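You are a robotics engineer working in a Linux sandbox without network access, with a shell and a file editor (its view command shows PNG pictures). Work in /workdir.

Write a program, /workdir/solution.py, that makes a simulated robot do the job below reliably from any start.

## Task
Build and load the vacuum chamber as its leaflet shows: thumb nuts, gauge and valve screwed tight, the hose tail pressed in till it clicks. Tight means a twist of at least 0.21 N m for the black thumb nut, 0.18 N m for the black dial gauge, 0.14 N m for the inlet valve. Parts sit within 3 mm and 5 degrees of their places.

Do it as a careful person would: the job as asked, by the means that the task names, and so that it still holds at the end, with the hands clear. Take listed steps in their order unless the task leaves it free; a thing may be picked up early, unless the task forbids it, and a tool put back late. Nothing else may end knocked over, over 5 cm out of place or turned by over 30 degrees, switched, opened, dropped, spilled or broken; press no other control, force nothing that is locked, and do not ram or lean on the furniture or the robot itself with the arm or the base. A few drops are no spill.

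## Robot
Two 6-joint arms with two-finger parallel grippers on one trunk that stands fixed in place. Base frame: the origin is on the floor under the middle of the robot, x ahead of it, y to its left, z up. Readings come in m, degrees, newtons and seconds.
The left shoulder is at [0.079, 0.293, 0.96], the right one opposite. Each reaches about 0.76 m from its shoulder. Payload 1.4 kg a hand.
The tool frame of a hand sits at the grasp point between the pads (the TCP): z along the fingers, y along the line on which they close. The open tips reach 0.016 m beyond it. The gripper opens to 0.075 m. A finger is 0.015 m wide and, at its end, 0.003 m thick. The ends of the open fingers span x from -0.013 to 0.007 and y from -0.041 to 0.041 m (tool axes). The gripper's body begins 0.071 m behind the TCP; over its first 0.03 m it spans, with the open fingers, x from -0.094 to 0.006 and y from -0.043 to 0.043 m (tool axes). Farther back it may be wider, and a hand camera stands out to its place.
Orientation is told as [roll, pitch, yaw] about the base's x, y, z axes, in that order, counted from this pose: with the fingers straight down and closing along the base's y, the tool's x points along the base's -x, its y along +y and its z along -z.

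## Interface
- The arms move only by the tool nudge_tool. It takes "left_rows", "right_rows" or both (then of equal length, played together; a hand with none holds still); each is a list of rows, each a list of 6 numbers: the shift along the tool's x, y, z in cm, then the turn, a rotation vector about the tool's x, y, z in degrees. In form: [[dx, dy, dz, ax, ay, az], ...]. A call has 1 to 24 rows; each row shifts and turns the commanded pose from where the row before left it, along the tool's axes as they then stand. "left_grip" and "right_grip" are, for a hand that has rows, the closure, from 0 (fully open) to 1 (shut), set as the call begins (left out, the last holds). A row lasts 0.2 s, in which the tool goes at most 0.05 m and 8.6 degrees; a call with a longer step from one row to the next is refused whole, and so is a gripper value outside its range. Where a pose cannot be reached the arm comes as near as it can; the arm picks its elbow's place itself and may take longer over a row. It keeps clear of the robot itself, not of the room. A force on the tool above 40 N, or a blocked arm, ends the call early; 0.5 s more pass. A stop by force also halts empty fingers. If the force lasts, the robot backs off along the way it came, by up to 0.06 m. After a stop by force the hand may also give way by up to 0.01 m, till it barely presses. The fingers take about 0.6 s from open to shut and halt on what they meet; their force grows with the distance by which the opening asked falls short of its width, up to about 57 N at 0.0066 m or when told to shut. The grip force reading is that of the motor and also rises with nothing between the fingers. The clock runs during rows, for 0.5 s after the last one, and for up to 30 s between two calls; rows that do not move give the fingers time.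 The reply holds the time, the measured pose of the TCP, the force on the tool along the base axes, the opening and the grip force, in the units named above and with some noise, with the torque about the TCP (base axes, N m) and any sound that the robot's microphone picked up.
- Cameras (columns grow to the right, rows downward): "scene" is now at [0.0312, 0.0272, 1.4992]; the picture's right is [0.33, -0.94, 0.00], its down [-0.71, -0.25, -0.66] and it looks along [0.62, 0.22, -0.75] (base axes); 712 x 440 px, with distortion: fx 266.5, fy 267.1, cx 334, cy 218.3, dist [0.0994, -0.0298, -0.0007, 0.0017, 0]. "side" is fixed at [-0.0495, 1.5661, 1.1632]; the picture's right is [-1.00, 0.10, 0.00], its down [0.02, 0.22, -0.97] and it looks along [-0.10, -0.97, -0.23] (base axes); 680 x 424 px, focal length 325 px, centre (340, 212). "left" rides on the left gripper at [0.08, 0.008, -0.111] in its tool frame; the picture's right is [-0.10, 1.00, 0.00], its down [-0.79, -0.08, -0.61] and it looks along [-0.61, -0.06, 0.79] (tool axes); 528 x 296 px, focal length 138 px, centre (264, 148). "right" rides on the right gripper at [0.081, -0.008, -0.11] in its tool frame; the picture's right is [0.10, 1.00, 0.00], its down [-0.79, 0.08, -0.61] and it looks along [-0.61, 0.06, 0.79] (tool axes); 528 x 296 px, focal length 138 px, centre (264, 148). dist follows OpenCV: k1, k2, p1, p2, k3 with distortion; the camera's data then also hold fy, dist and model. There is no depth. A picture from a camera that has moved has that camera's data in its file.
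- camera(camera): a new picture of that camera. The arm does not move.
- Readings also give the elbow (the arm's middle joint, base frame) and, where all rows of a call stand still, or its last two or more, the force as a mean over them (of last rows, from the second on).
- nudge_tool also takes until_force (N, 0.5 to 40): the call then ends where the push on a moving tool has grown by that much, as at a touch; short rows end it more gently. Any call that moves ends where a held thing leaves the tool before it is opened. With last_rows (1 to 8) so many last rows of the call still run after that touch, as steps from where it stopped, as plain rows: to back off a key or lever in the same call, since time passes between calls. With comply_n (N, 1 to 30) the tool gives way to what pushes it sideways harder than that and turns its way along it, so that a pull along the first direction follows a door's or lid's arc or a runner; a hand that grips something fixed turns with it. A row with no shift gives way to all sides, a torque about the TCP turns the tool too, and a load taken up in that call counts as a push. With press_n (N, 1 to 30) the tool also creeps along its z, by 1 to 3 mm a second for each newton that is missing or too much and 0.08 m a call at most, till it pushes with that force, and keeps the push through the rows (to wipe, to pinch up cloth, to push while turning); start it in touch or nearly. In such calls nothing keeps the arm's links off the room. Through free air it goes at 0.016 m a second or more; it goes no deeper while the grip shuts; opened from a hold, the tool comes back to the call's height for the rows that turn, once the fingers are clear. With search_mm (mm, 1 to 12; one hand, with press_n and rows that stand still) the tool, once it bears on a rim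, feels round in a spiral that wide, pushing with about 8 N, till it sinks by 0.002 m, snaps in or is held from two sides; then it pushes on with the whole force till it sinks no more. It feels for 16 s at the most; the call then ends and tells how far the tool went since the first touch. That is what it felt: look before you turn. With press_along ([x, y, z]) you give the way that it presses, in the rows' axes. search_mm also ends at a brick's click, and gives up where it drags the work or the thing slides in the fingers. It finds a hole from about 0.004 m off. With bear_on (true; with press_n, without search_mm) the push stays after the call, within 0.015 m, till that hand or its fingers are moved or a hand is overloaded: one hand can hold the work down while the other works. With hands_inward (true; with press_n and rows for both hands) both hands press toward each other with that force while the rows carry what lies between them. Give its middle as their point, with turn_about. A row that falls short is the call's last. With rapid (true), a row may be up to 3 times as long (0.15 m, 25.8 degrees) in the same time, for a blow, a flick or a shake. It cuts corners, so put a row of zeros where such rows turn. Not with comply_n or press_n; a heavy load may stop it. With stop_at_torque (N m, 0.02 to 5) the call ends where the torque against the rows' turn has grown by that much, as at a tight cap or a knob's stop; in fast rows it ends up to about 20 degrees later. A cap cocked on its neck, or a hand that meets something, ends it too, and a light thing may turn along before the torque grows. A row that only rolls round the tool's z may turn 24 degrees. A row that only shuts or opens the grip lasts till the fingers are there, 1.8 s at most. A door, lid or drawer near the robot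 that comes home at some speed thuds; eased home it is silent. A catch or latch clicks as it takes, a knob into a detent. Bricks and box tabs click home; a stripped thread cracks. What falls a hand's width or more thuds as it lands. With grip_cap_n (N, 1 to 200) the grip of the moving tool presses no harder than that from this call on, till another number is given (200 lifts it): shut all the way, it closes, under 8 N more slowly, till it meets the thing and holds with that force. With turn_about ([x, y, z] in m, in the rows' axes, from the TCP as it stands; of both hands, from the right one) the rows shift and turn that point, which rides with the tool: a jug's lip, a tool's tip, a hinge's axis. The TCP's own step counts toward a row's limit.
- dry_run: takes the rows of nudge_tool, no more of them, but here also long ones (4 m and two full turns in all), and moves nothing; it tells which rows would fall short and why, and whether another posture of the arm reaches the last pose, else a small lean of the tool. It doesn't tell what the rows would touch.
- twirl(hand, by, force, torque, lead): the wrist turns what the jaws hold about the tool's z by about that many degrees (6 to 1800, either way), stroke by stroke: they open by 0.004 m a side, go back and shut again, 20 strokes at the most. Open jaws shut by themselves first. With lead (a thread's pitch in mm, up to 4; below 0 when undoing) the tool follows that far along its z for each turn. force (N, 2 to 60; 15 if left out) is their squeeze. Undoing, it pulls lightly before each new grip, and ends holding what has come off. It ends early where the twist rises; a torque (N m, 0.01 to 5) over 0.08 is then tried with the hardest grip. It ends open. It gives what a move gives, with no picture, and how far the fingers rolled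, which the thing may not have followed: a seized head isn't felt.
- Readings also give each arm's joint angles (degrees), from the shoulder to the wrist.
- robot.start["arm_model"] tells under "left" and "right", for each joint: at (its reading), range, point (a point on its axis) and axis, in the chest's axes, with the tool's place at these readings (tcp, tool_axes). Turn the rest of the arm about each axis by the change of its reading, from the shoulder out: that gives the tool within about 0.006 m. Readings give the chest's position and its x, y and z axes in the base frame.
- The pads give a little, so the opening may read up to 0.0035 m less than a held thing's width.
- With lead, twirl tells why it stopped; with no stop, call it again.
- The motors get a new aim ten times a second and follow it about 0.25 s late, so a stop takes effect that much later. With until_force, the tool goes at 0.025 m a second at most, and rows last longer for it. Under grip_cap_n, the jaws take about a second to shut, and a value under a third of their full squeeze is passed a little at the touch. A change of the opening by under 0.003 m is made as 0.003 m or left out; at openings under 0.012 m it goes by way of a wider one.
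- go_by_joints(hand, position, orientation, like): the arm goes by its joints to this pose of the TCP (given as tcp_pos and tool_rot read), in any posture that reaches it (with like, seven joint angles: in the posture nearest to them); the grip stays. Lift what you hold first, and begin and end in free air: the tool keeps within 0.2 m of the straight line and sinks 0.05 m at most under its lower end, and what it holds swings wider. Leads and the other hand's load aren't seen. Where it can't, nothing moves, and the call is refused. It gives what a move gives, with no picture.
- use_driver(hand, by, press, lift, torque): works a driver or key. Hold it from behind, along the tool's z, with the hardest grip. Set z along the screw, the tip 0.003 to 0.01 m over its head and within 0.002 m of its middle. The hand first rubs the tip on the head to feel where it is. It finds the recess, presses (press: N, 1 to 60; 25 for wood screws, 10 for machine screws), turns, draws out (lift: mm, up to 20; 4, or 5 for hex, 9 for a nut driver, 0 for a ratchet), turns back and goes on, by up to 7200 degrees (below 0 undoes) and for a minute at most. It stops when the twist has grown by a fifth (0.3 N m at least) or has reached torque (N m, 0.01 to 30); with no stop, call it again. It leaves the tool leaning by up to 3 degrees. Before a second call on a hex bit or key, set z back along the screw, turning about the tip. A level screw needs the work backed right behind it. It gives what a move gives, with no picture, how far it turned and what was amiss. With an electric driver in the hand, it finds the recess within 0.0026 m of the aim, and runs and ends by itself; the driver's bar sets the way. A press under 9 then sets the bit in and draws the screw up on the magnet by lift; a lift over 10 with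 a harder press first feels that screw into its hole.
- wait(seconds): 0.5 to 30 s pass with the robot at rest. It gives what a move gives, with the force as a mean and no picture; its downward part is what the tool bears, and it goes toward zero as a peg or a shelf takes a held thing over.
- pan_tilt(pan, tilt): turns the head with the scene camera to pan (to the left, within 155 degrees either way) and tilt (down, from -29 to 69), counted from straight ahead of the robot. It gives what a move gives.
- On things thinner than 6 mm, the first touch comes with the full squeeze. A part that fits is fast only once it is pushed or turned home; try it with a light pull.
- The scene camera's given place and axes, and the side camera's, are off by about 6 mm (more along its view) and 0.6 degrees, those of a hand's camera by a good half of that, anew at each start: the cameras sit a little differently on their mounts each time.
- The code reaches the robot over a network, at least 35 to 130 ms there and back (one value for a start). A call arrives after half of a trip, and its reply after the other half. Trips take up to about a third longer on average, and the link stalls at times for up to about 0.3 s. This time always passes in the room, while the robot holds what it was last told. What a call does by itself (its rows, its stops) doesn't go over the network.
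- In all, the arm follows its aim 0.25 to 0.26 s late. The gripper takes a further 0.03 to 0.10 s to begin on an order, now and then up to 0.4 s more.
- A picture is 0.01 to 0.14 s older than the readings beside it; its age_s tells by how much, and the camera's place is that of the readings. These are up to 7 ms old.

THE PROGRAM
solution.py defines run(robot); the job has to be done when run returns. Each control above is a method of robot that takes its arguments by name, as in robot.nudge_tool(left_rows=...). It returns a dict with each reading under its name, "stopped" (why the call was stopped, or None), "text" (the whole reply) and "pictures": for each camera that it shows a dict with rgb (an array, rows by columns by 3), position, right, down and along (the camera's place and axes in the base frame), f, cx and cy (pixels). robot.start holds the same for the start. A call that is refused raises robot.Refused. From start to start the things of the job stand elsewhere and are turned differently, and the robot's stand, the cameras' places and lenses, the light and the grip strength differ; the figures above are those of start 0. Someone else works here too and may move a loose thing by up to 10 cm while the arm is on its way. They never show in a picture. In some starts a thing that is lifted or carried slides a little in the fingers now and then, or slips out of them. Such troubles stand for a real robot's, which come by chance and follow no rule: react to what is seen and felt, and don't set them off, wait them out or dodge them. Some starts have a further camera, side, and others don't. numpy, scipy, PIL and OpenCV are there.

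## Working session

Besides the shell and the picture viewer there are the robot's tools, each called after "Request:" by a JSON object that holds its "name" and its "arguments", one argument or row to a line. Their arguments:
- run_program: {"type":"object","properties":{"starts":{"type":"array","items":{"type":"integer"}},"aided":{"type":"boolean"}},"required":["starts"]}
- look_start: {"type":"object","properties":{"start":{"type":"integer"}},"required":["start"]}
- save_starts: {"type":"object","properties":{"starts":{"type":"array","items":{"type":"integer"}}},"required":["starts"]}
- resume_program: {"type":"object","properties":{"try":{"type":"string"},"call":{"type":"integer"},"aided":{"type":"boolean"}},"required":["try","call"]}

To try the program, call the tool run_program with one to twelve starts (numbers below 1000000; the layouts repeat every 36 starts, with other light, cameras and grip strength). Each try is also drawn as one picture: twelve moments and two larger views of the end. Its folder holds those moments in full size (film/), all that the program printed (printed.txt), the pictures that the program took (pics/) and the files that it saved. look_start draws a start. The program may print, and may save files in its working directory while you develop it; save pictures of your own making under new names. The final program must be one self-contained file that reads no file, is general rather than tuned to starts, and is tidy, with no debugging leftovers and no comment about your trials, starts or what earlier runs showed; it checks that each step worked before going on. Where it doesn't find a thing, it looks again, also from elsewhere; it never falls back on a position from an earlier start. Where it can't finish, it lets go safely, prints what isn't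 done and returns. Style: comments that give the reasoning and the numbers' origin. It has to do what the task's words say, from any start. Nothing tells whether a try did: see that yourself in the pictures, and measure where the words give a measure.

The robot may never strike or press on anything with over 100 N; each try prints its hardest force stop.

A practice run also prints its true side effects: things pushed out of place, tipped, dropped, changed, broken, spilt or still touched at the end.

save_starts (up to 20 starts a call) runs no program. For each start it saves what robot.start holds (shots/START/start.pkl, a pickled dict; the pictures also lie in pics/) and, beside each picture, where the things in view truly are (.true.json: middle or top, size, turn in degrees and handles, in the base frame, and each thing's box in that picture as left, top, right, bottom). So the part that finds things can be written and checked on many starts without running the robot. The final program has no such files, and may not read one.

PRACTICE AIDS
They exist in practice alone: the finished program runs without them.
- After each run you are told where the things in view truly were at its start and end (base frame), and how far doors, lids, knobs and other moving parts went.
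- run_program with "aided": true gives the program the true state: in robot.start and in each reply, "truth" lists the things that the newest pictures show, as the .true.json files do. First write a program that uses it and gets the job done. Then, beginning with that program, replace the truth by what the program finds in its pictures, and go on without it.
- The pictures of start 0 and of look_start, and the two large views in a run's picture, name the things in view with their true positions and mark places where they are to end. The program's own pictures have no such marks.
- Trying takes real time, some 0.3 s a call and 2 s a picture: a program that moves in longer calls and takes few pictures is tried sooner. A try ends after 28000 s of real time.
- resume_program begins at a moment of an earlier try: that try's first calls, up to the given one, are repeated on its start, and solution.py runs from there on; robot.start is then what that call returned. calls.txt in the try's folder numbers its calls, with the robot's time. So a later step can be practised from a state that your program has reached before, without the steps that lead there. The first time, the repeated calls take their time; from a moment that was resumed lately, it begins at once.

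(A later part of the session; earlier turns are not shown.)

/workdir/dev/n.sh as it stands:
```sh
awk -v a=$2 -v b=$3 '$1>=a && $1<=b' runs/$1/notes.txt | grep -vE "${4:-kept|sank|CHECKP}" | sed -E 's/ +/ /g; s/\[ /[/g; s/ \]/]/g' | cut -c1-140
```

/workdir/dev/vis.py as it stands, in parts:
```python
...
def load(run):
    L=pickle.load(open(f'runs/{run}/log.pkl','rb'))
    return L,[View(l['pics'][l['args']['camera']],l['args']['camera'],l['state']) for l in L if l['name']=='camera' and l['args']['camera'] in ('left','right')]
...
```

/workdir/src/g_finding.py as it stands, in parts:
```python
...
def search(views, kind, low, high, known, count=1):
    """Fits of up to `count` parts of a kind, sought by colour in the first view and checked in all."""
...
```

```bash
cd /workdir && bash dev/n.sh 036_start3 1262 1345 "sank|CHECK|turned|off " | cut -c1-125 | head -60; python dev/tr.py 036_start3 1275 1345 ring,lid "SITS|miss|FAILED" all | cut -c1-150 | tail -32
```

```text
1278 CRANK nut left 210.00 12.00
1280 anchor left [-0.44 2.09 1.11] [-0.11 0.27 0.34] 0.83 0.57
1280 screw [0.15 -0.28 -0.37] [0.13 0. 0.] 0.87 0.78
1287 PLAN ring right 1.39 36.00 20.00
1289 anchor right [-0.91 -0.71 1.06] [-0.27 0.29 0.29] 0.72 0.82
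1289 sight ring [0.44 -0.69 -0.] 0.00 0.96 0.61
1291 anchor right [-0.74 -1.93 0.99] [-0.22 0.36 0.1] 0.69 0.80
1291 sight ring [-0.21 0.27 -0.] 0.00 0.86 0.61
1293 at grasp [-0.09 -0.14 0.72] [0.18 -0.11 0.12]
1294 opening 19.30 10.8
1296 held [-0.25 0.13 -0.71] [-0.01 0.34 -0.] 0.90 0.41 0.45 19.30
1300 anchor right [0.89 1.53 1.83] [0.23 0.14 0.04] 0.81 0.42
1300 target [-0. -0.17 -0.06] 0.22 0.82
1300 held [0.1 0.11 0.28] [0.09 -0.1 0.] 1.00 0.96 0.45 19.30
1302 anchor right [1.4 2.95 2.22] [0.63 -0.1 0.36] 0.74 0.44
1302 target [0.04 -0.02 -0.] 0.33 0.76
1302 held [-0.09 -0.04 -0.22] [-0.05 -0.5 0.] 0.86 0.81 0.45 19.30
1302 miss [-1.67 1.26] 0.00 askew 0.42 above 6.98
1311 anchor right [1.1 0.03 2.] [0.14 0.34 0.] 0.83 0.40
1311 SITS ring [-0.37 0.8 1.06] [0.07 0.27 -0.] 0.38 0.41
1313 watch 6.64 False [4.76 -50.49 86.64]
1315 watch 5.15 False [-88.71 13.03 78.58]
1317 inspected ring [466.24 119.18 877.18] 0.80 [466.3 121.6 888.3] yaw 171.4 tilt 8.1
1317 FAILED the ring has not stayed in its place
1320 watch 6.43 False [12.06 -24.37 101.14]
1322 watch 5.83 False [-49.19 54.08 69.49]
1324 inspected ring [466.52 121.55 877.18] 0.61 [466.2 121.4 888.6] yaw 171.1 tilt 7.3
1327 sightings [(np.float64(-0.37), array([501., 114., 877.])), (np.float64(-0.33), array([504., 66., 877.])), (np.float64(-0
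1327 watch 6.24 False [8.88 -17.32 108.01]
1329 watch 5.12 False [-79.95 32.43 74.19]
1331 inspected ring [501. 114. 877.18] 0.64 [466.2 122.4 889.1] yaw 168.8 tilt 6.5
1331 watch 6.60 False [-1.92 73.11 70.21]
1333 watch 6.32 False [-69.64 -30.17 67.23]
1335 inspected ring [504. 66. 877.18] 0.75 [466.3 122. 888.3] yaw -178.9 tilt 7.4
1335 PLAN ring left 0.70 24.00 20.00
1337 sight ring [0.28 0.16 -0.24] -0.19 0.69 0.61
1339 sight ring [-1.01 0.11 -0.03] -0.25 0.76 0.61
1342 at grasp [-0.39 -0.42 -0.65] [0.14 0.08 0.13]
1343 opening 25.80 8.9
1343 FAILED the fingers closed to 25.8 mm on the ring
1275 rin(-10,-427 z26 y-91 t0) rin(-11,-483 z26 y-91 t0) lid(13,-1 z130 y-96 t0) | 
1276 lid(13,-1 z131 y-96 t0) | 
1281 lid(13,-1 z130 y-96 t0) | 
1282 lid(13,-1 z131 y-96 t0) | 
1294 rin(-10,-426 z26 y-91 t0) | 
1295 rin(-8,-426 z54 y-91 t1) | 
1298 rin(40,-39 z166 y-53 t1) | 
1299 rin(8,28 z176 y-46 t1) | 
1301 rin(7,32 z155 y-46 t1) | 
1302  | miss [-1.67 1.26] 0.00 askew 0.42 above 6.98
1303 rin(5,33 z155 y-46 t1) | 
1304 rin(4,34 z155 y-45 t1) | 
1305 rin(4,35 z155 y-45 t1) | 
1306 rin(3,34 z154 y-45 t1) | 
1307 rin(3,34 z149 y-45 t0) lid(13,-1 z130 y-96 t0) | 
1309 rin(3,33 z144 y-45 t7) | 
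1310 lid(13,-1 z131 y-96 t0) | 
1311  | SITS ring [-0.37 0.8 1.06] [0.07 0.27 -0.] 0.38 0.41
1317  | FAILED the ring has not stayed in its place
1343 lid(13,-1 z130 y-96 t0) | FAILED the fingers closed to 25.8 mm on the ring
1345 lid(13,-1 z131 y-96 t0) | 
```

```bash
cd /workdir && for r in 036_start5 036_start6 034_start6; do echo $r; python dev/tr.py $r 0 2000 ring "SITS ring" all | awk '/z1[3-5][0-9]/ || /SITS/' | sed -E 's/rin\([-0-9]+,[-0-9]+ z26[^)]*\)//g' | cut -c1-120 | tail -22; done; ls runs | grep 034
```

```text
036_start5
1456 rin(1,31 z155 y-49 t1) | 
1458 rin(1,33 z155 y-49 t2) | 
1459 rin(1,33 z151 y-49 t1) | 
1464 rin(1,33 z145 y-50 t8) | 
1466  | SITS ring [0.33 0.45 2.04] [0.34 -0.62 0.] 0.80 0.61
1479 rin(-2,-33 z159 y-50 t1) | 
1481 rin(-2,-33 z156 y-50 t1) | 
1482 rin(1,33 z145 y-49 t7) rin(-2,-33 z155 y-50 t0) | 
1484 rin(1,32 z145 y-50 t7) rin(0,-31 z155 y-50 t1) | 
1485 rin(-1,-31 z155 y-50 t1) | 
1487 rin(0,32 z145 y-51 t6) rin(-2,-32 z155 y-50 t1) | 
1488 rin(0,32 z145 y-51 t0) rin(-1,-31 z155 y-50 t1) | 
1494 rin(-1,-31 z144 y-50 t6) | 
1497  | SITS ring [0.02 0.77 1.07] [0.09 0.05 -0.] 0.66 0.48
1518 rin(-1,-32 z145 y-50 t0) | 
1589 rin(0,32 z145 y-51 t1) | 
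1592 rin(0,32 z145 y-51 t0) | 
1610 rin(-1,32 z145 y-51 t0) | 
036_start6
1147 rin(-4,32 z145 y-50 t0) | 
1167 rin(-4,32 z145 y-50 t1) | 
1168 rin(-3,33 z145 y-50 t1) | 
1169 rin(-4,32 z145 y-52 t0) | 
1189 rin(-3,32 z145 y-52 t1) | 
1190 rin(-4,32 z145 y-53 t0) | 
1191 rin(-3,33 z145 y-53 t1) | 
1192 rin(-4,32 z145 y-53 t1) | 
1193 rin(-4,32 z145 y-53 t0) | 
1224 rin(-4,32 z145 y-53 t1) | 
1225 rin(-3,32 z145 y-53 t1) | 
1226 rin(-3,33 z145 y-53 t1) | 
1227 rin(-4,32 z145 y-54 t0) | 
1238 rin(-3,32 z145 y-54 t0) | 
1240 rin(-3,33 z145 y-54 t1) | 
1241 rin(-4,32 z145 y-55 t0) | 
1249 rin(-4,32 z145 y-55 t1) | 
1250 rin(-4,32 z145 y-55 t0) | 
1271 rin(-3,32 z145 y-55 t1) | 
1272 rin(-3,32 z145 y-55 t0) | 
1302 rin(-3,31 z145 y-53 t0) | 
1303 rin(-5,32 z145 y-56 t0) | 
034_start6
1276 rin(-2,32 z145 y-38 t1) | 
1277 rin(-2,32 z145 y-38 t0) | 
1278 rin(-2,32 z145 y-38 t1) | 
1281 rin(-2,31 z145 y-38 t0) | 
1286 rin(-2,31 z145 y-38 t1) | 
1287 rin(-2,31 z145 y-38 t0) | 
1288 rin(-2,31 z145 y-38 t1) | 
1289 rin(-3,31 z145 y-38 t0) | 
1312 rin(-3,31 z145 y-38 t1) | 
1316 rin(-2,31 z145 y-38 t0) | 
1317 rin(-3,31 z145 y-39 t0) | 
1321 rin(-3,31 z145 y-39 t1) | 
1322 rin(-3,31 z145 y-42 t1) | 
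1324 rin(-3,31 z145 y-43 t0) | 
1325 rin(-3,31 z145 y-43 t1) | 
1326 rin(-3,31 z145 y-44 t1) | 
1327 rin(-3,31 z145 y-45 t0) | 
1330 rin(-3,31 z145 y-45 t1) | 
1332 rin(-3,31 z145 y-45 t0) | 
1344 rin(-3,31 z145 y-45 t1) | 
1345 rin(-3,31 z145 y-46 t1) | 
1350 rin(-3,31 z145 y-46 t0) | 
034_start1
034_start14
034_start16
034_start2
034_start3
034_start4
034_start6
034_start9
```

```bash
cd /workdir && python dev/tr.py 036_start6 900 1320 gauge,valve "under|down|FAILED|SITS|PLAN|watch" | cut -c1-150 | head -50; bash dev/n.sh 036_start6 985 1035 "sank|CHECK" | cut -c1-125
```

```text
905  | watch 3.82 False [-113.46 154.64 63.84]
922  | under 6.41 at [-0.03 -0.12 0.] [0.84 -0.14]
923  | down [0.35 1.76 -0.13] [0.29 -0.14 -0.02]
928  | SITS valve [-0.18 0.18 -0.59] [-0.51 1.18 0.08] 0.62 0.84
952  | PLAN gauge right 1.07 24.00 22.00
963  | watch 4.10 False [13.2 173.83 67.03]
987  | under -0.49 at [0.22 -0.06 0.] [0.46 -0.08]
1002  | under 1.95 at [-0.43 -0.16 -0.] [-0.63 -0.03]
1017  | under 2.42 at [-0.49 0.24 0.] [-1.41 0.79]
1030  | under 1.37 at [0.6 1.09 -0.] [0.72 0.53]
1043  | under 0.61 at [0.61 0.25 -0.] [0.47 1.33]
1056  | under 1.99 at [0.52 2. 0.] [0.29 1.68]
1066  | under 0.79 at [-0.07 1.12 -0.] [0.7 1.43]
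1086  | under 1.92 at [-0.89 -1.27 -0.] [-1.07 -1.47]
1104  | under 2.37 at [0.48 -0.38 0.] [0.21 -0.24]
1110  | FAILED the gauge does not go into its seat
1114  | watch 5.30 True [13.4 176.13 68.68]
1129  | under -0.44 at [-0.3 -0.37 -0.] [0.03 -0.69]
1137  | under 0.23 at [0.2 0.55 0.] [0.41 0.42]
1147  | under -0.20 at [-0.82 0.35 0.] [0.72 3.76]
1169  | under 1.44 at [0.49 -0.24 -0.] [1.38 0.73]
1191  | under 2.37 at [-0.27 -0.09 0.] [1.29 1.88]
1226  | under 2.50 at [-0.46 -0.75 -0.] [-0.12 -0.81]
1240  | under 2.74 at [0.26 0.35 0.] [1.44 0.37]
1249  | under 1.71 at [0.88 0.57 -0.] [1.11 0.24]
1271  | under 1.89 at [0.39 -0.65 0.] [0.94 -0.1]
1277  | FAILED the gauge does not go into its seat
1282  | watch 4.09 False [-93.75 147.54 76.04]
1303  | under 4.50 at [0.3 -0.04 0.] [-1.57 0.26]
1304  | down [-1.31 -0.21 1.18] [0.22 0.14 0.07]
1309  | SITS gauge [-0.6 1.39 0.36] [1.65 -0.39 -1.26] 0.71 0.86
 986 anchor right [-1.61 -0.19 0.53] [-0.28 -0.18 1.56] 0.86 0.37
 986 anchor left [-0.18 -1.13 0.98] [0.31 0.42 0.86] 0.77 0.34
 986 target [-1.05 -0.59 0.37] 0.00 0.00
 986 held [-0.36 -0.32 -0.11] [-0.17 0.1 -0.08] 0.55 0.52 0.78 22.50
 986 miss [-0.22 0.06] -0.01 askew 0.19 above 5.39
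 987 under -0.49 at [0.22 -0.06 0.] [0.46 -0.08]
 992 anchor right [-1.32 -0.44 1.22] [-0.27 -0.26 1.58] 0.83 0.38
 992 anchor left [-0.07 -1.42 0.73] [0.32 0.36 0.91] 0.76 0.34
 992 target [0. 0. 0.] 0.00 0.00
 992 held [-0.27 -0.28 -1.94] [-0.97 0.62 -0.14] 0.56 0.50 0.77 22.50
 992 miss [-2.23 -0.13] -0.00 askew 1.06 above 0.44
 997 anchor right [-1.38 -0.42 0.71] [-0.28 -0.14 1.56] 0.85 0.37
 997 anchor left [-0.07 -1.45 0.78] [0.32 0.38 0.87] 0.78 0.34
 997 target [-1.24 -0.62 0.4] 0.00 0.00
 997 held [-0.08 0.35 0.21] [-0.08 0.48 1.02] 0.54 0.47 0.77 22.50
 997 miss [1.71 -0.26] -0.00 askew 0.65 above 4.38
1002 under 1.95 at [-0.43 -0.16 -0.] [-0.63 -0.03]
1008 anchor right [-1.27 0.08 1.21] [-0.18 -0.29 1.42] 0.81 0.37
1008 anchor left [-0.07 -1.35 0.79] [0.34 0.37 0.85] 0.78 0.34
1008 target [-0.34 -0.46 0.26] 0.00 0.00
1008 held [-0.37 0.03 0.11] [-0.22 -0.76 0.07] 0.52 0.52 0.77 22.50
1008 miss [0.77 0.35] -0.00 askew 0.60 above 5.48
1017 under 2.42 at [-0.49 0.24 0.] [-1.41 0.79]
1023 anchor right [-1.2 0.44 1.83] [-0.21 -0.31 1.56] 0.83 0.38
1023 anchor left [-0.07 -1.37 0.83] [0.32 0.37 0.88] 0.78 0.34
1023 target [0. 0. 0.] 0.00 0.00
1023 held [-0.78 -0.44 1.26] [-0.15 0.17 -1.] 0.62 0.56 0.76 22.50
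1023 miss [1.86 0.98] 0.00 askew 0.72 above 2.06
1030 under 1.37 at [0.6 1.09 -0.] [0.72 0.53]
1035 anchor right [-1.89 0.42 1.03] [-0.2 -0.19 1.58] 0.84 0.37
1035 anchor left [-0.11 -1.34 0.89] [0.31 0.37 0.84] 0.77 0.34
1035 target [-0.44 0.01 0.02] 0.64 0.32
1035 held [0.84 0.36 0.64] [1.27 -1.24 0.22] 0.59 0.48 0.79 22.50
1035 miss [-0.51 -2.85] -0.00 askew 1.21 above 6.45
```

```bash
cd /workdir && grep -l "search_mm" runs/*/solution.py dev/*.py backups/*/*.py 2>/dev/null; grep -h "search_mm" runs/*/calls.txt 2>/dev/null | cut -c1-200 | head; ls dev; head -3 runs/036_start6/calls.txt | cut -c1-200
```

```text
runs/018_start0/solution.py
runs/026_start0/solution.py
aimerr.py
ba.py
base0.py
base1.py
c1.py
c2.py
c3.py
c4.py
c5.py
c6.py
calls.py
common.py
dry.py
dryall.sh
ed.py
fake.py
fing.py
full.py
heldev.py
kin0.py
lib.py
lined.py
mock.py
mont.py
moves.py
n.sh
noway.py
pecks.py
resid.py
sc.sh
seek1.py
seek2.py
t1.py
t10.py
t2.py
t3.py
t4.py
t5.py
t6.py
t7.py
t8.py
t9.py
tail.py
times.py
tr.py
tri.py
vis.py
1 0.8 s go_by_joints
2 4.4 s nudge_tool
3 5.2 s go_by_joints
```

```bash
cd /workdir && python dev/tr.py 036_start3 520 900 "red rim",tube,lid "under|down|FAILED|SITS|PLAN|watch" | cut -c1-150 | head -50
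```

```text
521 red(209,283 z0 y175 t0) tub(-1,0 z17 y84 t0) lid(190,-328 z12 y-96 t0) | SITS tube [-0.15 1. 2.31] [0.29 0.09 -0.] 0.25 0.84 ; PLAN red gasket lef
533 red(0,0 z171 y128 t1) | watch 3.49 False [-131.8 -181.31 72.44]
546 red(2,-2 z125 y128 t1) | under 0.10 at [-0.2 0.01 0.] [0.17 0.05]
550  | under -0.10 at [-0.11 -0.19 0.] [-0. -0.21]
555 red(3,-1 z123 y128 t2) | under 0.32 at [0.36 0.37 0.] [0.8 1.04]
565 red(2,-3 z123 y128 t3) | under -0.10 at [0.08 -0.61 -0.] [0.57 -1.21]
573 red(1,-1 z119 y128 t3) | under 3.15 at [-0.53 0.94 0.] [-1.06 1.03]
585 red(3,-2 z126 y128 t1) | under -0.42 at [0.87 -0.61 -0.] [0.58 -1.37]
591 red(1,-1 z124 y128 t1) | under 0.90 at [-0.94 0.36 0.] [-0.64 1.37]
596 red(3,0 z125 y128 t1) | under -0.04 at [0.51 0.72 0.] [0.46 0.17]
608 red(3,-4 z126 y127 t1) | under -0.65 at [0.49 -1.43 -0.] [0.97 -2.48]
611 red(3,0 z141 y128 t1) | FAILED the red gasket does not go into its seat
615 red(2,0 z170 y128 t1) | watch 3.70 False [-109.34 -178.97 48.84]
631 red(2,-1 z124 y128 t1) | under 0.93 at [-0.03 -0.21 -0.] [-0.18 -0.9]
641 red(0,-1 z120 y128 t2) | under 4.11 at [-0.03 -0.18 0.] [-1.07 -0.45]
642 red(0,0 z121 y128 t0) | down [-1.05 0.3 0.21] [0.2 0.02 -0.1]
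647  | SITS red gasket [-1.82 1.3 1.04] [-0.59 0.09 -0.] 0.95 0.94 ; PLAN lid right 1.00 30.00 26.00
659 lid(12,2 z174 y-95 t0) | watch 3.75 False [-70.31 194.44 48.97]
687 lid(14,-1 z159 y-96 t0) | under -1.27 at [-0.49 -1.12 -0.12] [0.26 -1.45]
699 lid(14,0 z160 y-96 t0) | under -1.72 at [-0.75 -0.38 -0.05] [-0.79 -0.03]
710 lid(14,0 z159 y-96 t1) | under -1.60 at [-1.01 -0.7 -0.11] [-1.01 -0.29]
718 lid(16,1 z160 y-96 t0) | under -2.31 at [0.02 -0.63 0.07] [0.98 0.22]
731 lid(16,3 z160 y-96 t0) | under -2.32 at [-1.39 0.14 0.02] [0.99 2.14]
746 lid(17,3 z160 y-96 t0) | under -2.31 at [0.63 0.33 0.02] [1.76 2.35]
780 lid(15,1 z160 y-96 t1) | under -4.12 at [-1.71 0.1 -0.11] [-1.07 0.23]
795 lid(17,1 z160 y-96 t1) | under -4.05 at [0.14 -0.27 0.34] [0.8 1.]
813 lid(14,1 z160 y-96 t1) | under -3.71 at [-1.61 -0.95 -0.02] [-0.78 -0.79]
819 lid(12,0 z162 y-96 t0) | FAILED the lid does not go into its seat
823 lid(14,0 z171 y-96 t2) | watch 4.90 True [-68.94 193.27 48.37]
842 lid(16,1 z160 y-96 t2) | under -2.77 at [0.62 0.16 -0.01] [1.87 1.35]
867 lid(14,0 z160 y-96 t2) | under -2.60 at [0.9 0.64 -0.12] [1.28 1.02]
879 lid(14,1 z159 y-95 t1) | under -2.70 at [-0.14 -0.65 -0.05] [-0.52 -0.07]
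890 lid(13,0 z149 y-96 t2) | under 7.96 at [-0. -0.52 -0.15] [-0.15 -0.1]
891 lid(13,0 z131 y-96 t0) | down [0. 0.23 1.15] [0.13 0.2 -0.03]
896  | SITS lid [-0.64 0.12 2.13] [-1.3 -0.21 -0.68] 0.63 0.83 ; PLAN washer right 0.83 24.00 22.00
```

```bash
cd /workdir && grep -n "search_mm" runs/018_start0/solution.py runs/026_start0/solution.py | cut -c1-420; cat > /tmp/a.py <<'EOF'
import pickle
for r in ('018_start0','026_start0'):
    L=pickle.load(open(f'runs/{r}/log.pkl','rb'))
    for l in L:
        if 'search_mm' in l.get('args',{}):
            a={k:v for k,v in l['args'].items() if 'rows' not in k}; t=(l.get('reply') or l).get('text','')
            print(r,l.get('n'),a,[x[:330] for x in t.split('\n') if not x.startswith(('left_','right_','chest','head','left j','right j'))])
EOF
python /tmp/a.py; tail -25 runs/026_start0/notes.txt runs/026_start0/printed.txt 2>/dev/null| cut -c1-200
```

```text
runs/018_start0/solution.py:1931:    rep=c.link.call('nudge_tool',right_rows=[[0]*6]*4,press_n=4,search_mm=3,press_along=down); st('searched'); note(rep['text'])
runs/026_start0/solution.py:2039:        rep=c.link.call('nudge_tool',left_rows=[[0]*6]*2,press_n=4,search_mm=4,press_along=(l.as_read.tool(l.read())[:3,:3].T@-EZ).tolist())
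018_start0 280 {'press_n': 4, 'search_mm': 3, 'press_along': [0.626315701429393, -0.03741940514050106, 0.7786709383699502]} ['clock: 473.7', 'the right tool went since the first touch: [0.0006, 0.0005, -0.0009]']
026_start0 540 {'press_n': 4, 'search_mm': 4, 'press_along': [0.44338077910527834, 0.03596055579184596, 0.895611703333056]} ['clock: 918.7', 'the left tool went since the first touch: [0.0003, -0.0002, -0.0007]']
026_start0 546 {'press_n': 4, 'search_mm': 4, 'press_along': [0.446225644308661, 0.036415583625802966, 0.8941792771198137]} ['clock: 944.1', 'the left tool went since the first touch: [-0.0018, -0.0005, -0.0004]']
026_start0 552 {'press_n': 4, 'search_mm': 4, 'press_along': [0.44117743684371846, 0.02929618956976366, 0.8969415825440914]} ['clock: 970.1', 'the left tool went since the first touch: [-0.0005, -0.0009, -0.0004]']
026_start0 558 {'press_n': 4, 'search_mm': 4, 'press_along': [0.45012161085067276, 0.03571817685729881, 0.892252625262143]} ['clock: 988.9', 'the left tool went since the first touch: [0.0086, -0.0011, -0.0005]']
026_start0 564 {'press_n': 4, 'search_mm': 4, 'press_along': [0.44780009616470245, 0.03297814173275831, 0.8935253303867426]} ['clock: 1014.2', 'the left tool went since the first touch: [0.002, -0.0006, -0.0006]']
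026_start0 570 {'press_n': 4, 'search_mm': 4, 'press_along': [0.4471043344582934, 0.0307968424049339, 0.8939514911931699]} ['clock: 1040.2', 'the left tool went since the first touch: [0.0007, -0.0006, -0.0007]']
```

```bash
cd /workdir && bash dev/n.sh 036_start3 655 782 "sank|CHECK" | cut -c1-100 | sed -E 's/anchor /a /; s/ 2[45].[0-9]0$//' | head -70; sed -n 1,50p src/d_arm.py
```

```text
 656 held [0.23 0.16 -0.48] [0.14 0.06 -0.18] 0.78 0.78 0.74 26.70
 659 watch 3.75 False [-70.31 194.44 48.97]
 662 a right [0.94 0.18 2.28] [0.37 0.42 -0.48] 0.73 0.40
 662 held [-0.14 -0.05 -0.34] [0.16 0.46 -0.14] 0.59 0.56 0.74 26.70
 665 a right [1.79 -0.08 2.32] [0.45 0.36 -0.43] 0.71 0.39
 665 a left [0.09 0.14 0.93] [0.55 0.35 -0.31] 0.73 0.22
 665 held [0.95 0.24 -1.12] [-0.4 0.27 -0.24] 0.56 0.49 0.76 26.70
 665 miss [-0.74 -1.76] 0.36 askew 0.29 above 11.69
 673 a right [0.1 0.82 1.69] [0.55 0.24 -0.5] 0.75 0.40
 673 a left [-0.03 -0.04 1.] [0.46 0.42 -0.24] 0.79 0.19
 673 held [-0.27 -0. 0.15] [0.34 0.15 0.09] 0.59 0.57 0.78 26.70
 673 miss [-0.28 -0.56] -0.37 askew 0.95 above 8.68
 679 a right [0.22 1.1 1.78] [0.44 0.29 -0.32] 0.75 0.40
 679 a left [0.68 -0.7 -0.78] [-0.04 0.05 -0.32] 0.83 0.18
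 679 held [-1.55 -0.5 1.27] [0.22 0.28 -0.21] 0.57 0.38 0.81 26.70
 679 miss [1.33 0.93] -0.03 askew 1.15 above 5.94
 687 under -1.27 at [-0.49 -1.12 -0.12] [0.26 -1.45]
 693 a right [0.97 0.92 2.65] [0.51 0.27 -0.51] 0.79 0.40
 693 a left [1.02 -1.24 -1.63] [-0.28 -0.11 -0.33] 0.76 0.18
 693 held [-0.54 -0.07 0.35] [0.6 0.11 0.2] 0.51 0.41 0.82 26.70
 693 miss [0.14 0.65] -0.23 askew 1.09 above 3.43
 699 under -1.72 at [-0.75 -0.38 -0.05] [-0.79 -0.03]
 703 a right [0.64 0.79 2.37] [0.53 0.16 -0.49] 0.77 0.39
 703 a left [0.96 -0.97 -1.37] [-0.2 -0.07 -0.36] 0.80 0.20
 703 held [-0.12 -0.22 0.14] [-0.38 -0.06 -0.15] 0.54 0.51 0.81 26.70
 703 miss [-2.99 -1.82] 0.14 askew 0.92 above 7.30
 707 a right [0.28 0.73 2.39] [0.45 0.37 -0.39] 0.75 0.41
 707 a left [0.84 -0.85 -1.06] [-0.06 -0.01 -0.29] 0.80 0.19
 707 held [0.2 0.01 -0.22] [-0.23 0.07 -0.05] 0.55 0.47 0.81 26.70
 707 miss [-0.65 0.15] 0.20 askew 1.37 above 5.65
 710 under -1.60 at [-1.01 -0.7 -0.11] [-1.01 -0.29]
 714 a right [0.3 1.25 2.14] [0.47 0.27 -0.37] 0.75 0.40
 714 a left [1.2 -1.47 -2.15] [-0.39 -0.19 -0.33] 0.79 0.18
 714 held [-0.38 0.15 0.37] [0.63 -0.06 0.14] 0.50 0.44 0.82 26.70
 714 miss [0.54 -0.65] 0.11 askew 1.41 above 5.05
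 718 under -2.31 at [0.02 -0.63 0.07] [0.98 0.22]
 721 a right [0.29 1.07 2.27] [0.55 0.2 -0.44] 0.76 0.39
 721 a left [0.84 -0.76 -1.09] [-0.17 -0.03 -0.33] 0.78 0.19
 721 held [0.9 0.11 -0.55] [-0.31 -0.48 0.06] 0.54 0.41 0.81 26.70
 721 miss [-4.16 -2.57] -0.21 askew 0.69 above 5.22
 726 a right [0.21 1.3 2.18] [0.42 0.28 -0.36] 0.68 0.41
 726 a left [1.16 -1.29 -1.94] [-0.44 -0.19 -0.31] 0.84 0.18
 726 held [-1.33 -0.4 0.73] [0.38 0.72 0.02] 0.50 0.36 0.82 26.70
 726 miss [1.77 1.7] 0.04 askew 2.45 above 4.68
 731 under -2.32 at [-1.39 0.14 0.02] [0.99 2.14]
 735 a right [0.19 0.89 2.38] [0.39 0.35 -0.31] 0.75 0.38
 735 a left [1.26 -1.13 -1.53] [-0.22 -0.13 -0.34] 0.80 0.19
 735 held [0.61 -0.07 -0.55] [-0.49 -0.54 -0.05] 0.54 0.40 0.81 26.70
 735 miss [-2.57 -3.62] 0.05 askew 0.90 above 6.55
 738 a right [0.09 1.21 2.37] [0.48 0.21 -0.32] 0.68 0.41
 738 a left [1.44 -1.64 -2.5] [-0.62 -0.25 -0.29] 0.81 0.18
 738 held [-0.83 0.02 0.85] [0.64 -0.11 0.18] 0.46 0.39 0.82 26.70
 738 miss [1.03 0.56] -0.05 askew 1.88 above 5.42
 746 under -2.31 at [0.63 0.33 0.02] [1.76 2.35]
 750 a right [0.16 0.74 2.22] [0.44 0.29 -0.48] 0.69 0.40
 750 a left [1.68 -1.73 -2.85] [-0.68 -0.36 -0.28] 0.81 0.19
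 750 held [-0.21 0.15 0.33] [0.01 0.05 -0.09] 0.48 0.44 0.82 26.70
 750 miss [-3.02 -3.55] -0.19 askew 1.55 above 5.39
 756 a right [0.32 0.96 2.61] [0.52 0.29 -0.41] 0.72 0.40
 756 a left [1.74 -1.89 -3.01] [-0.68 -0.39 -0.35] 0.79 0.18
 756 held [-1.01 0.05 1.2] [-0.04 0.38 -0.07] 0.41 0.31 0.82 26.70
 756 miss [0.1 -0.73] -0.02 askew 2.86 above 6.10
 763 a right [0.16 0.91 1.73] [0.59 0.12 -0.43] 0.72 0.39
 763 a left [1.57 -1.49 -2.53] [-0.62 -0.34 -0.3] 0.84 0.18
 763 held [1.83 0.21 -1.23] [-0.03 -1.12 0.29] 0.49 0.26 0.83 26.70
 763 miss [-2.62 -1.66] -0.36 askew 0.68 above 5.25
 771 a right [0.28 0.98 1.98] [0.46 0.21 -0.38] 0.77 0.39
 771 a left [2.03 -1.64 -3.34] [-0.76 -0.55 -0.35] 0.85 0.18
 771 held [-0.99 -0.19 0.4] [0.27 0.86 -0.09] 0.48 0.37 0.83 26.70
 771 miss [0.33 -0.41] 0.06 askew 0.64 above 5.08


# ---------------------------------------------------------------------------
# One arm: its true pose, and moves that allow for its soft, sticky joints.
# A joint is a spring with dry friction: it trails its aim by a fixed angle while
# it slides and stands still inside that band. So the rows are worked out in joint
# space, with the aim led by that angle, and end with the aim in the band's middle.
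# ---------------------------------------------------------------------------

TRAIL = np.array([0.55, 1.45, 1.05, 1.25, 1.0, 0.8]) * DEG  # aim minus reading, sliding
DRAG = np.array([0.2, 0.2, 0.2, 1.0, 1.0, 1.0])  # viscous lag, in rows
STIFFNESS = np.array([80.0, 80, 80, 10, 10, 10])  # N m / rad
FLEX = np.array([0, 0, 0, 0.35, 0.6, 0.6]) * DEG  # bend past the encoder, per N m
WEIGHTS = {"tube": 2.1, "lid": 3.5, "sinker": 1.2, "gauge": 1.0, "valve": 0.8}  # N, felt at the wrist
FULL_OPENING = 75 * MM
ROW_SHIFT, ROW_TURN, CALL_ROWS = 0.049, 8.4 * DEG, 24  # just inside the limits of nudge_tool


class Link:
    """The robot's calls, keeping the newest readings and the sounds heard."""

    def __init__(self, robot):
        self.robot, self.readings, self.sounds = robot, dict(robot.start), ""

    def call(self, name, **arguments):
        try:
            reply = getattr(self.robot, name)(**arguments)
        except self.robot.Refused as refusal:
            raise Failed(f"{name} was refused: {refusal}") from None
        self.readings.update(reply)
        self.sounds += str(reply.get("heard") or "")
        return reply

    def heard(self, *words):
        """Whether there was such a sound since this was last asked."""
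        sounds, self.sounds = self.sounds, ""
        return any(word in sounds for word in words)


class Arm:
    def __init__(self, link, side):
        self.link, self.side, self.chain, self.as_read = link, side, Chain(side), Chain(side)
        self.offsets = np.zeros(6)  # true minus read joint angles; see Calibration
        self.aim, self.astray = self.read(), True  # the joint angles aimed at; whether that is only a guess
        self.mount = inverse(self.chain.tool(self.aim)) @ View(link.readings["pictures"][side]).T
        self.friction = np.column_stack([np.zeros(6), TRAIL])  # per joint: middle and half width of its band
        self.doubt = np.tile(np.diag([0.4 * DEG, 0.15 * DEG]) ** 2, (6, 1, 1))
        self.kick = np.full((6, 2), 1.3) * TRAIL[:, None]  # pulse that just frees a joint, each way
        self.closure, self.held, self.grasp = 0.0, None, None
        self.corrections = {}  # by kind of anchor: the last one that its camera needed
```

```bash
cd /workdir && cat > dev/pk.py <<'EOF'
"""pecks per part: python dev/pk.py RUN..."""
import re,sys,collections
R=collections.defaultdict(list)
for run in sys.argv[1:]:
    n=0
    for l in open(f'/workdir/runs/{run}/notes.txt'):
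        n+=bool(re.search(r' under |hook touch',l))
        m=re.search(r'CHECKPOINT done (.*) wall',l)
        if m: R[m[1]].append(n); n=0
for k,v in R.items(): print(k,v)
EOF
python dev/pk.py $(ls runs | grep 034_); echo; python dev/pk.py $(ls runs | grep 036_); grep -h "hook" runs/036_start[356]/notes.txt | sed -E 's/ +/ /g' | cut -c1-90 | head -64
```

```text
black gasket [0, 0, 0, 0, 0, 0, 0, 0]
cradle [1, 1, 1, 2, 4, 1, 1, 1]
blank [1, 2, 49, 1, 2, 1, 4, 33, 1, 2, 1, 2, 1, 1, 1]
sinker [1, 1, 15, 49, 1, 1, 3, 1]
tube [1, 1, 1, 1]
red gasket [1, 1, 2, 1]
lid [17, 7, 1, 1]
washer [12, 2, 5, 25, 10, 37, 11, 10, 4, 34, 1, 2]
nut [27, 14, 1, 28, 1, 5, 3, 6, 26, 26, 1, 15]
ring [0, 0, 0, 0, 0, 0, 0, 0]
valve [1, 1, 1, 1]
gauge [1, 36, 2]

black gasket [0, 0, 0, 0, 0, 0]
cradle [7, 1, 4, 1, 1, 1]
blank [14, 2, 1, 11, 10, 2, 9, 2, 11, 37, 2, 2, 1, 1, 1, 2, 3]
sinker [1, 2, 3, 1]
tube [1, 1, 1, 1]
red gasket [11, 1, 2, 1]
lid [13, 2, 4, 1]
washer [1, 1, 1, 1, 1, 1, 1, 1, 1, 1, 1, 1]
nut [1, 1, 1, 1, 1, 1, 1, 1, 1]
ring [0, 0, 0, 0, 0]
valve [1, 1]
gauge [3, 19]
tail [1, 2]
 916 hook touch [-3.91 -0.61 0.71] tip -17.00 [ 0. -0.3 1.1]
 917 hook swept2.5 [-0.71 -0.31 -5.82] tip -17.00 [-1.3 -2.1 0.1]
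 918 hook level [ -1.52 -1.64 -15.34] tip -17.00 [-1.5 -0.7 0.8]
 942 hook touch [-3.74 0.49 1.09] tip -17.00 [-0.8 0. 0. ]
 943 hook swept2.5 [-1.75 -0.39 -2.49] tip -17.00 [-3.2 -2.1 -0.5]
 944 hook level [ -2.66 -1.93 -11.12] tip -17.00 [-3.3 -3.1 -2.5]
 966 hook touch [-3.79 0.04 1.34] tip -17.00 [ 1.1 -0.2 -0.1]
 967 hook swept2.5 [-4.6 0.28 -3.91] tip -17.00 [-3. -3. 1.2]
 968 hook level [ -5.36 -0.27 -11.98] tip -16.99 [-0.6 -1.7 -0.4]
 999 hook touch [-3.98 -0.3 -0.68] tip -17.00 [-0.3 -0.5 1.2]
1000 hook swept2.5 [ 0.64 -0.03 -5.38] tip -17.00 [-3.2 2.8 1.4]
1001 hook level [ -1.43 0.9 -13.98] tip -17.00 [-2.9 2.9 -0.7]
1052 hook touch [-3.86 0.33 0.36] tip -16.99 [-1.2 0.2 1.1]
1053 hook swept2.5 [-0.15 0.36 -3.95] tip -16.99 [-4.5 1.8 1. ]
1054 hook level [ -1.96 0.68 -12.61] tip -17.00 [-3.4 0.9 -1.1]
1115 hook touch [-3.84 -0.23 1.77] tip -16.98 [0.9 0.1 0.2]
1116 hook swept2.5 [-3.09 0.1 -1.31] tip -16.98 [-1.7 -1.9 1.3]
1117 hook level [-1.74 -1.48 -8.36] tip -16.99 [-2.9 -0.8 -0.1]
1144 hook touch [-3.41 -0.02 1.25] tip -17.00 [-2.7 0.1 1.7]
1145 hook swept2.5 [ 1.17 -0.15 -3.52] tip -17.00 [-3.1 -2.1 0.2]
1146 hook level [ -0.44 -0.91 -12.03] tip -17.00 [-2. -2.8 -0.1]
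1169 hook touch [-4.26 -0.27 0.57] tip -17.00 [-0.1 0.1 1.5]
1170 hook swept2.5 [ 0.58 0.22 -3.37] tip -17.00 [-1.7 -2.5 -0.9]
1171 hook level [ -0.73 -0.71 -10.09] tip -17.00 [-1.4 -3. -0.9]
1193 hook touch [-4.46 -0.95 -1.07] tip -17.00 [-0.2 -1. 0.8]
1194 hook swept2.5 [-0.1 -0.16 -5.63] tip -17.00 [-2.5 -1.8 0. ]
1195 hook level [ -1.76 0.5 -15.74] tip -17.00 [-2.7 -1.3 -0.6]
1221 hook touch [-3.64 0.09 -0.24] tip -17.00 [-1.9 -0.4 2.1]
1222 hook swept2.5 [ 1.45 0.12 -4.06] tip -17.00 [-2.5 -2.4 0.6]
1223 hook level [ -0.72 -1.52 -11.39] tip -17.00 [-1.6 -1.4 0. ]
1274 hook touch [-3.84 -0.62 -0.61] tip -17.00 [-0.4 -1. 1.2]
1275 hook swept2.5 [-0.93 0.37 -5.27] tip -17.00 [-3. -3.3 1.6]
1276 hook level [ -2.52 -1.58 -14.37] tip -17.00 [-1.8 -0.8 -1. ]
1336 hook touch [-4.14 0.09 -0.03] tip -17.00 [-1. -0.1 0.9]
1337 hook swept2.5 [-0.38 0.59 -3.1 ] tip -17.00 [-1. 1.3 0. ]
1338 hook level [ -2.27 1.3 -12.4 ] tip -17.00 [-2.2 1.7 -0.3]
 497 hook touch [-3.76 -0.08 0.14] tip -17.00 [-0.9 -2.1 2.7]
 498 hook swept2.5 [ 0.69 0.73 -4.91] tip -17.00 [-1.7 -1.8 0.2]
 499 hook level [ -1.07 0.66 -15.75] tip -17.00 [-1.7 -1. -0.3]
 527 hook touch [-3.52 0.67 -0.03] tip -17.00 [1.1 0.1 0.6]
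 528 hook swept2.5 [ 0.17 1.49 -5.35] tip -17.00 [-2.6 -2.5 -0.3]
 529 hook level [ -1.26 2.27 -13.44] tip -17.00 [-1.9 -1.1 -1.1]
 556 hook touch [-4.25 1.33 -1.02] tip -17.00 [ 0. -0.3 1.3]
 557 hook swept2.5 [-1.06 1.01 -1.5 ] tip -17.00 [-5.6 -2.9 1.2]
 558 hook swept4 [ 0.72 1.05 -4.01] tip -17.00 [-4.4 -2.2 0.7]
 559 hook level [ -1.42 1.63 -12.42] tip -17.00 [-2.4 -1.1 -0.6]
 583 hook touch [-3.66 -0.78 0.87] tip -17.00 [ 1.4 -0.7 1.6]
 584 hook swept2.5 [-0.25 -0.55 -2.98] tip -17.00 [-2. -2.8 0.8]
 585 hook level [ -1.92 0.26 -11.58] tip -17.00 [-0.5 -1.6 -1.2]
 637 hook touch [-3.9 -0.17 0.3 ] tip -17.00 [ 0. 0.2 -0.3]
 638 hook swept2.5 [-1.25 0.46 -3.38] tip -17.00 [-5.2 4.9 0.9]
 639 hook level [ -2.13 0.05 -11.33] tip -17.00 [-2.2 3.1 -2.1]
 694 hook touch [-4.59 -0.11 -0.58] tip -16.99 [-2.5 -0.1 0.2]
 695 hook swept2.5 [-1.18 -0.57 -0.84] tip -17.00 [-3.8 -3. 2.7]
 696 hook swept4 [ 1.38 -2.37 -5.02] tip -17.00 [-5. -3.3 0.8]
 697 hook level [ -0.32 -2.64 -13.85] tip -17.00 [-0.3 -2. 0. ]
```

```bash
cd /workdir && python dev/tr.py 036_start1 146 330 blank "inspected|sightings|FAILED|SITS|PLAN|ASIDE|at grasp|opening|sight |~" | sed -E 's/np.float64//g; s/array//g' | cut -c1-200 | head -60; grep -A0 "CHECKPOINT" runs/036_start1/notes.txt | awk '$1>239 && $1<850' | cut -c1-50 | tr '\n' ';'
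```

```text
147 bla(-11,-289 z5 y-95 t0) bla(-15,-334 z5 y-95 t0) bla(-19,-379 z5 y-95 t0) | sight blank [-0.35 0.03 -0.] 0.88 0.81 0.82
149  | sight blank [-0.69 -0.21 -0.] -1.72 0.89 0.82
154  | at grasp [0.9 -0.33 -0.14] [0.03 0.35 1.6]
155 bla(-11,-290 z5 y-94 t0) | opening 19.50 20.9
156 bla(-11,-289 z5 y-95 t0) | ~ stopped in row 9 (right hand): the held thing left the tool; the commanded pose is now t ; FAILED the right arm was stopped: stopped in row 9 (right hand): the held th
169  | inspected blank [373.65 -222.62 758.78] 0.52 [374.9 -222. 760.2] yaw 81.7 tilt 0.3
173  | sightings [((-0.04), ([536., 132., 740.])), ((-0.03), ([482.
179  | inspected blank [536. 132. 740.] 0.52 [374.9 -222. 760.2] yaw 81.7 tilt 0.3
183  | inspected blank [482. 159. 740.] 0.74 [383.6 -216.7 771.2] yaw 88.8 tilt 6.3 ; PLAN blank right 1.70 30.00 20.00
185  | sight blank [-8.64 -4.5 0.2] 0.60 0.67 0.98
187  | sight blank [-0.14 -0.57 -0.4] 0.83 0.58 0.98
191  | at grasp [-1.34 -0.72 -1.66] [-0.37 0.34 -1.24]
192  | opening 0.00 0.1 ; FAILED the fingers closed to 0.0 mm on the blank
202  | inspected blank [374.35 -221.9 758.78] 0.47 [372.9 -256.2 759.1] yaw 63.0 tilt 0.6
205  | sightings [((-0.04), ([542., 132., 740.])), ((-0.03), ([485.
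211  | inspected blank [542. 132. 740.] 0.77 [376.5 -205.4 763.9] yaw 35.9 tilt 9.9 ; PLAN blank right 2.17 30.00 20.00
213  | sight blank [4.73 -12.38 0.19] -2.21 0.39 0.98
215  | sight blank [-1.29 2.86 -0.81] 1.54 0.34 0.96 ; FAILED the blank is not where it was
224  | inspected blank [375.81 -222.06 758.78] 0.67 [374.2 -222.3 756.8] yaw -2.7 tilt 0.5
227  | sightings [((-0.04), ([542., 132., 740.])), ((-0.03), ([485.
233  | inspected blank [542. 132. 740.] 0.67 [374.2 -222.3 756.8] yaw -2.7 tilt 0.5
239  | inspected blank [485. 153. 740.] 0.76 [366.1 -204.1 742.7] yaw 40.5 tilt 35.0 ; FAILED neither hand can take the blank
249  | inspected blank [358.15 -225.58 758.78] 0.78 [374.3 -222.5 758.8] yaw 85.2 tilt 0.7 ; PLAN blank right 1.80 30.00 20.00
251  | sight blank [-0.79 0.03 0.59] -0.34 0.74 0.98
253  | sight blank [-0.33 -0.36 1.41] -1.19 0.77 0.98
254  | at grasp [0.33 0.36 0.71] [0.1 -0.1 0.91]
255  | opening 19.00 21.3
 257 CHECKPOINT took blank wall 1463 clock 708.70; 263 CHECKPOINT over blank wall 1507 clock 729.00; 843 CHECKPOINT failed blank wall 3757 clock 1497.;
```

```bash
cd /workdir && python dev/tr.py 036_start1 255 1680 blank,cradle "under|FAILED|SITS|PLAN|ASIDE|~|SLID|down" | sed -E 's/np.float64//g; s/array//g' | cut -c1-150 | head -64
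```

```text
333 bla(6,37 z33 y4 t1) bla(-15,-334 z5 y-95 t0) bla(-19,-379 z5 y-95 t0) cra(1,1 z13 y93 t1) | under -14.42 at [1.57 1.63 0.01] [7.93 15.09]
408 bla(5,32 z33 y3 t1) | under -11.79 at [1.47 2.64 0.02] [5.78 10.66]
481 bla(5,32 z33 y3 t2) cra(1,1 z13 y93 t2) | under -10.42 at [1.06 -0.34 0.01] [5.42 6.34]
552 bla(4,30 z32 y4 t2) cra(1,1 z13 y93 t0) | under -11.29 at [2.35 2.56 0.02] [4.99 6.33]
623 bla(4,31 z32 y3 t2) | under -11.18 at [1.63 3.05 0.03] [4.45 6.79]
696 bla(5,36 z33 y3 t2) cra(1,1 z13 y93 t2) | under -12.55 at [1.65 3.59 0.03] [5.76 14.46]
772 bla(3,31 z33 y4 t1) cra(1,1 z13 y93 t0) | under -6.55 at [1.11 2.12 0.03] [2.49 8.41]
820 bla(0,26 z33 y4 t1) | under -0.52 at [0.28 1.82 0.05] [-0.29 2.66]
835 cra(0,1 z13 y93 t0) | under 0.51 at [-0.31 1.96 0.05] [-0.59 1.8]
843 bla(-3,12 z32 y4 t18) cra(0,-1 z13 y94 t0) | FAILED the blank does not go into its seat
869 bla(-2,22 z32 y3 t0) cra(-1,-1 z13 y93 t0) | under 1.14 at [0.03 -0.37 -0.01] [-0.23 -0.84]
879 bla(-3,22 z26 y4 t0) | under 5.72 at [0.07 0.44 0.05] [-0.63 -0.76]
880 bla(-3,23 z17 y4 t1) | down [-2.72 0.46 -0.51] [0.1 0.3 0.14]
886 bla(-2,22 z17 y3 t0) | SITS blank [0. -0.36 -0.13] [0.63 0.7 -1.67] 0.77 0.78 ; PLAN blank right 1.35 24.00 20.00
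923 bla(-1,-4 z33 y3 t0) | under 3.22 at [0.16 -0.05 -0.13] [-0.8 -0.44]
948 bla(-1,-4 z33 y2 t0) | under 3.35 at [-0.02 0.36 -0.1] [-0.95 -0.48]
958 bla(-1,-5 z33 y2 t0) | under 3.75 at [0.03 -0.34 -0.03] [-1.48 -1.04]
967 bla(-1,-4 z34 y2 t1) | under 2.67 at [-0.59 0.34 -0.02] [-1.53 -0.14]
981 bla(0,-5 z33 y1 t0) | under 2.88 at [0.96 0.66 -0.32] [-0.31 -0.13]
996 bla(-2,-5 z33 y3 t0) | under 3.75 at [-0.57 -0.95 0.] [-1.97 -1.86]
1007 bla(1,-6 z34 y2 t1) | under 2.53 at [0.89 -0.21 0.08] [0.58 -1.66]
1020 bla(0,-4 z33 y0 t0) | under 2.94 at [0.54 0.84 -0.28] [-0.71 0.24]
1033 bla(-1,-4 z33 y2 t1) | under 3.08 at [-0.9 1.48 -0.19] [-1.86 0.49]
1041 bla(-2,23 z17 y3 t0) bla(3,3 z51 y2 t2) | FAILED the blank does not go into its seat
1059 bla(-2,22 z17 y3 t0) bla(-1,-3 z28 y3 t1) | under 5.65 at [-0.15 0.21 -0.] [-0.86 -0.42]
1060 bla(-1,-2 z17 y3 t1) | down [-2.16 0.65 -1.88] [-0.04 0.11 0.2]
1066 bla(0,-2 z17 y3 t0) | SITS blank [0.14 -0.28 -0.91] [-0.07 0.04 -1.35] 0.94 0.77 ; PLAN blank right 1.72 12.00 20.00
1082 bla(-1,23 z17 y3 t0) bla(2,0 z16 y3 t2) bla(7,-13 z96 y1 t4) cra(0,0 z13 y93 t0) | SLID
1154 bla(25,26 z20 y3 t81) bla(25,0 z18 y5 t76) bla(61,-9 z47 y-1 t21) cra(-8,0 z13 y93 t75) | under -7.73 at [68.7 17.74 -0.57] [74.5 18.7]
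1232 bla(25,26 z19 y16 t82) bla(26,-2 z18 y4 t79) bla(62,-9 z40 y-2 t29) cra(-8,0 z13 y93 t79) | under -0.76 at [73.46 14.4 -0.84] [79.76 12.48]
1311 bla(25,26 z19 y15 t82) bla(26,-1 z18 y3 t79) bla(61,-9 z39 y-3 t30) | under 1.07 at [73.42 15.38 -0.96] [80.36 12.3]
1390 bla(24,26 z20 y3 t80) bla(24,0 z18 y4 t74) bla(61,-8 z44 y-4 t24) cra(-9,1 z13 y93 t74) | under -3.05 at [71.6 15.73 -0.89] [76.7 14.63]
1467 bla(24,27 z20 y3 t79) bla(23,3 z18 y3 t73) bla(60,-8 z45 y-7 t20) cra(-9,1 z13 y93 t72) | under -2.93 at [70.69 17.03 -0.95] [75.39 17.23]
1531 bla(31,27 z18 y17 t80) bla(29,4 z18 y6 t82) bla(-3,-42 z52 y3 t51) cra(-5,0 z13 y95 t84) | under 13.48 at [-1.74 0.57 -0.] [-6.58 -3.57]
1532 bla(-6,-45 z43 y3 t50) | down [-7.62 -7.32 -6.94] [-1.16 1.38 -0.57]
1536 bla(31,27 z18 y18 t80) bla(4,-29 z129 y1 t62) | FAILED the blank does not go into its seat
1556 bla(1,-43 z58 y3 t49) | under 7.59 at [0.14 0.09 0.02] [-1.84 -2.4]
1557 bla(-3,-51 z39 y2 t49) | down [-6.05 -9.58 -8.94] [-1.47 1.43 -0.42]
1560 bla(6,-38 z78 y2 t43) | FAILED the blank does not go into its seat
1567 bla(-153,-109 z39 y-31 t43) | ~ right hand out of reach, approached as far as the arm can: row 4 (row 4: the arm would m ; FAILED the right arm w
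1586 bla(2,-45 z58 y3 t45) | under 7.89 at [0.11 0.19 0.01] [-2.31 -2.15]
1587 bla(1,-49 z43 y2 t46) | down [-6. -6.42 -7.98] [-1.17 1.16 -0.08]
1590 bla(10,-41 z74 y2 t43) | FAILED the blank does not go into its seat
1595 bla(-152,-108 z38 y-30 t43) | ~ right hand out of reach, approached as far as the arm can: row 5 (row 5: the arm would m ; FAILED the right arm w
1617 bla(0,-40 z64 y2 t44) | under 0.91 at [0.29 -0.05 0.] [0.53 -0.9]
1653 bla(-1,-40 z59 y2 t49) | under 9.45 at [0.36 0.04 -0.05] [-2.93 -2.23]
1654 bla(-2,-44 z45 y2 t48) | down [-3.27 -6.39 -5.78] [-1.08 0.57 -0.33]
1657 bla(4,-40 z78 y3 t44) | FAILED the blank does not go into its seat
1666 bla(-132,104 z-740 y-151 t124) | ~ heard: thud
1667 bla(-88,87 z-740 y-1 t90) | PLAN blank right 1.68 12.00 20.00
1669  | FAILED the blank is not where it was
```

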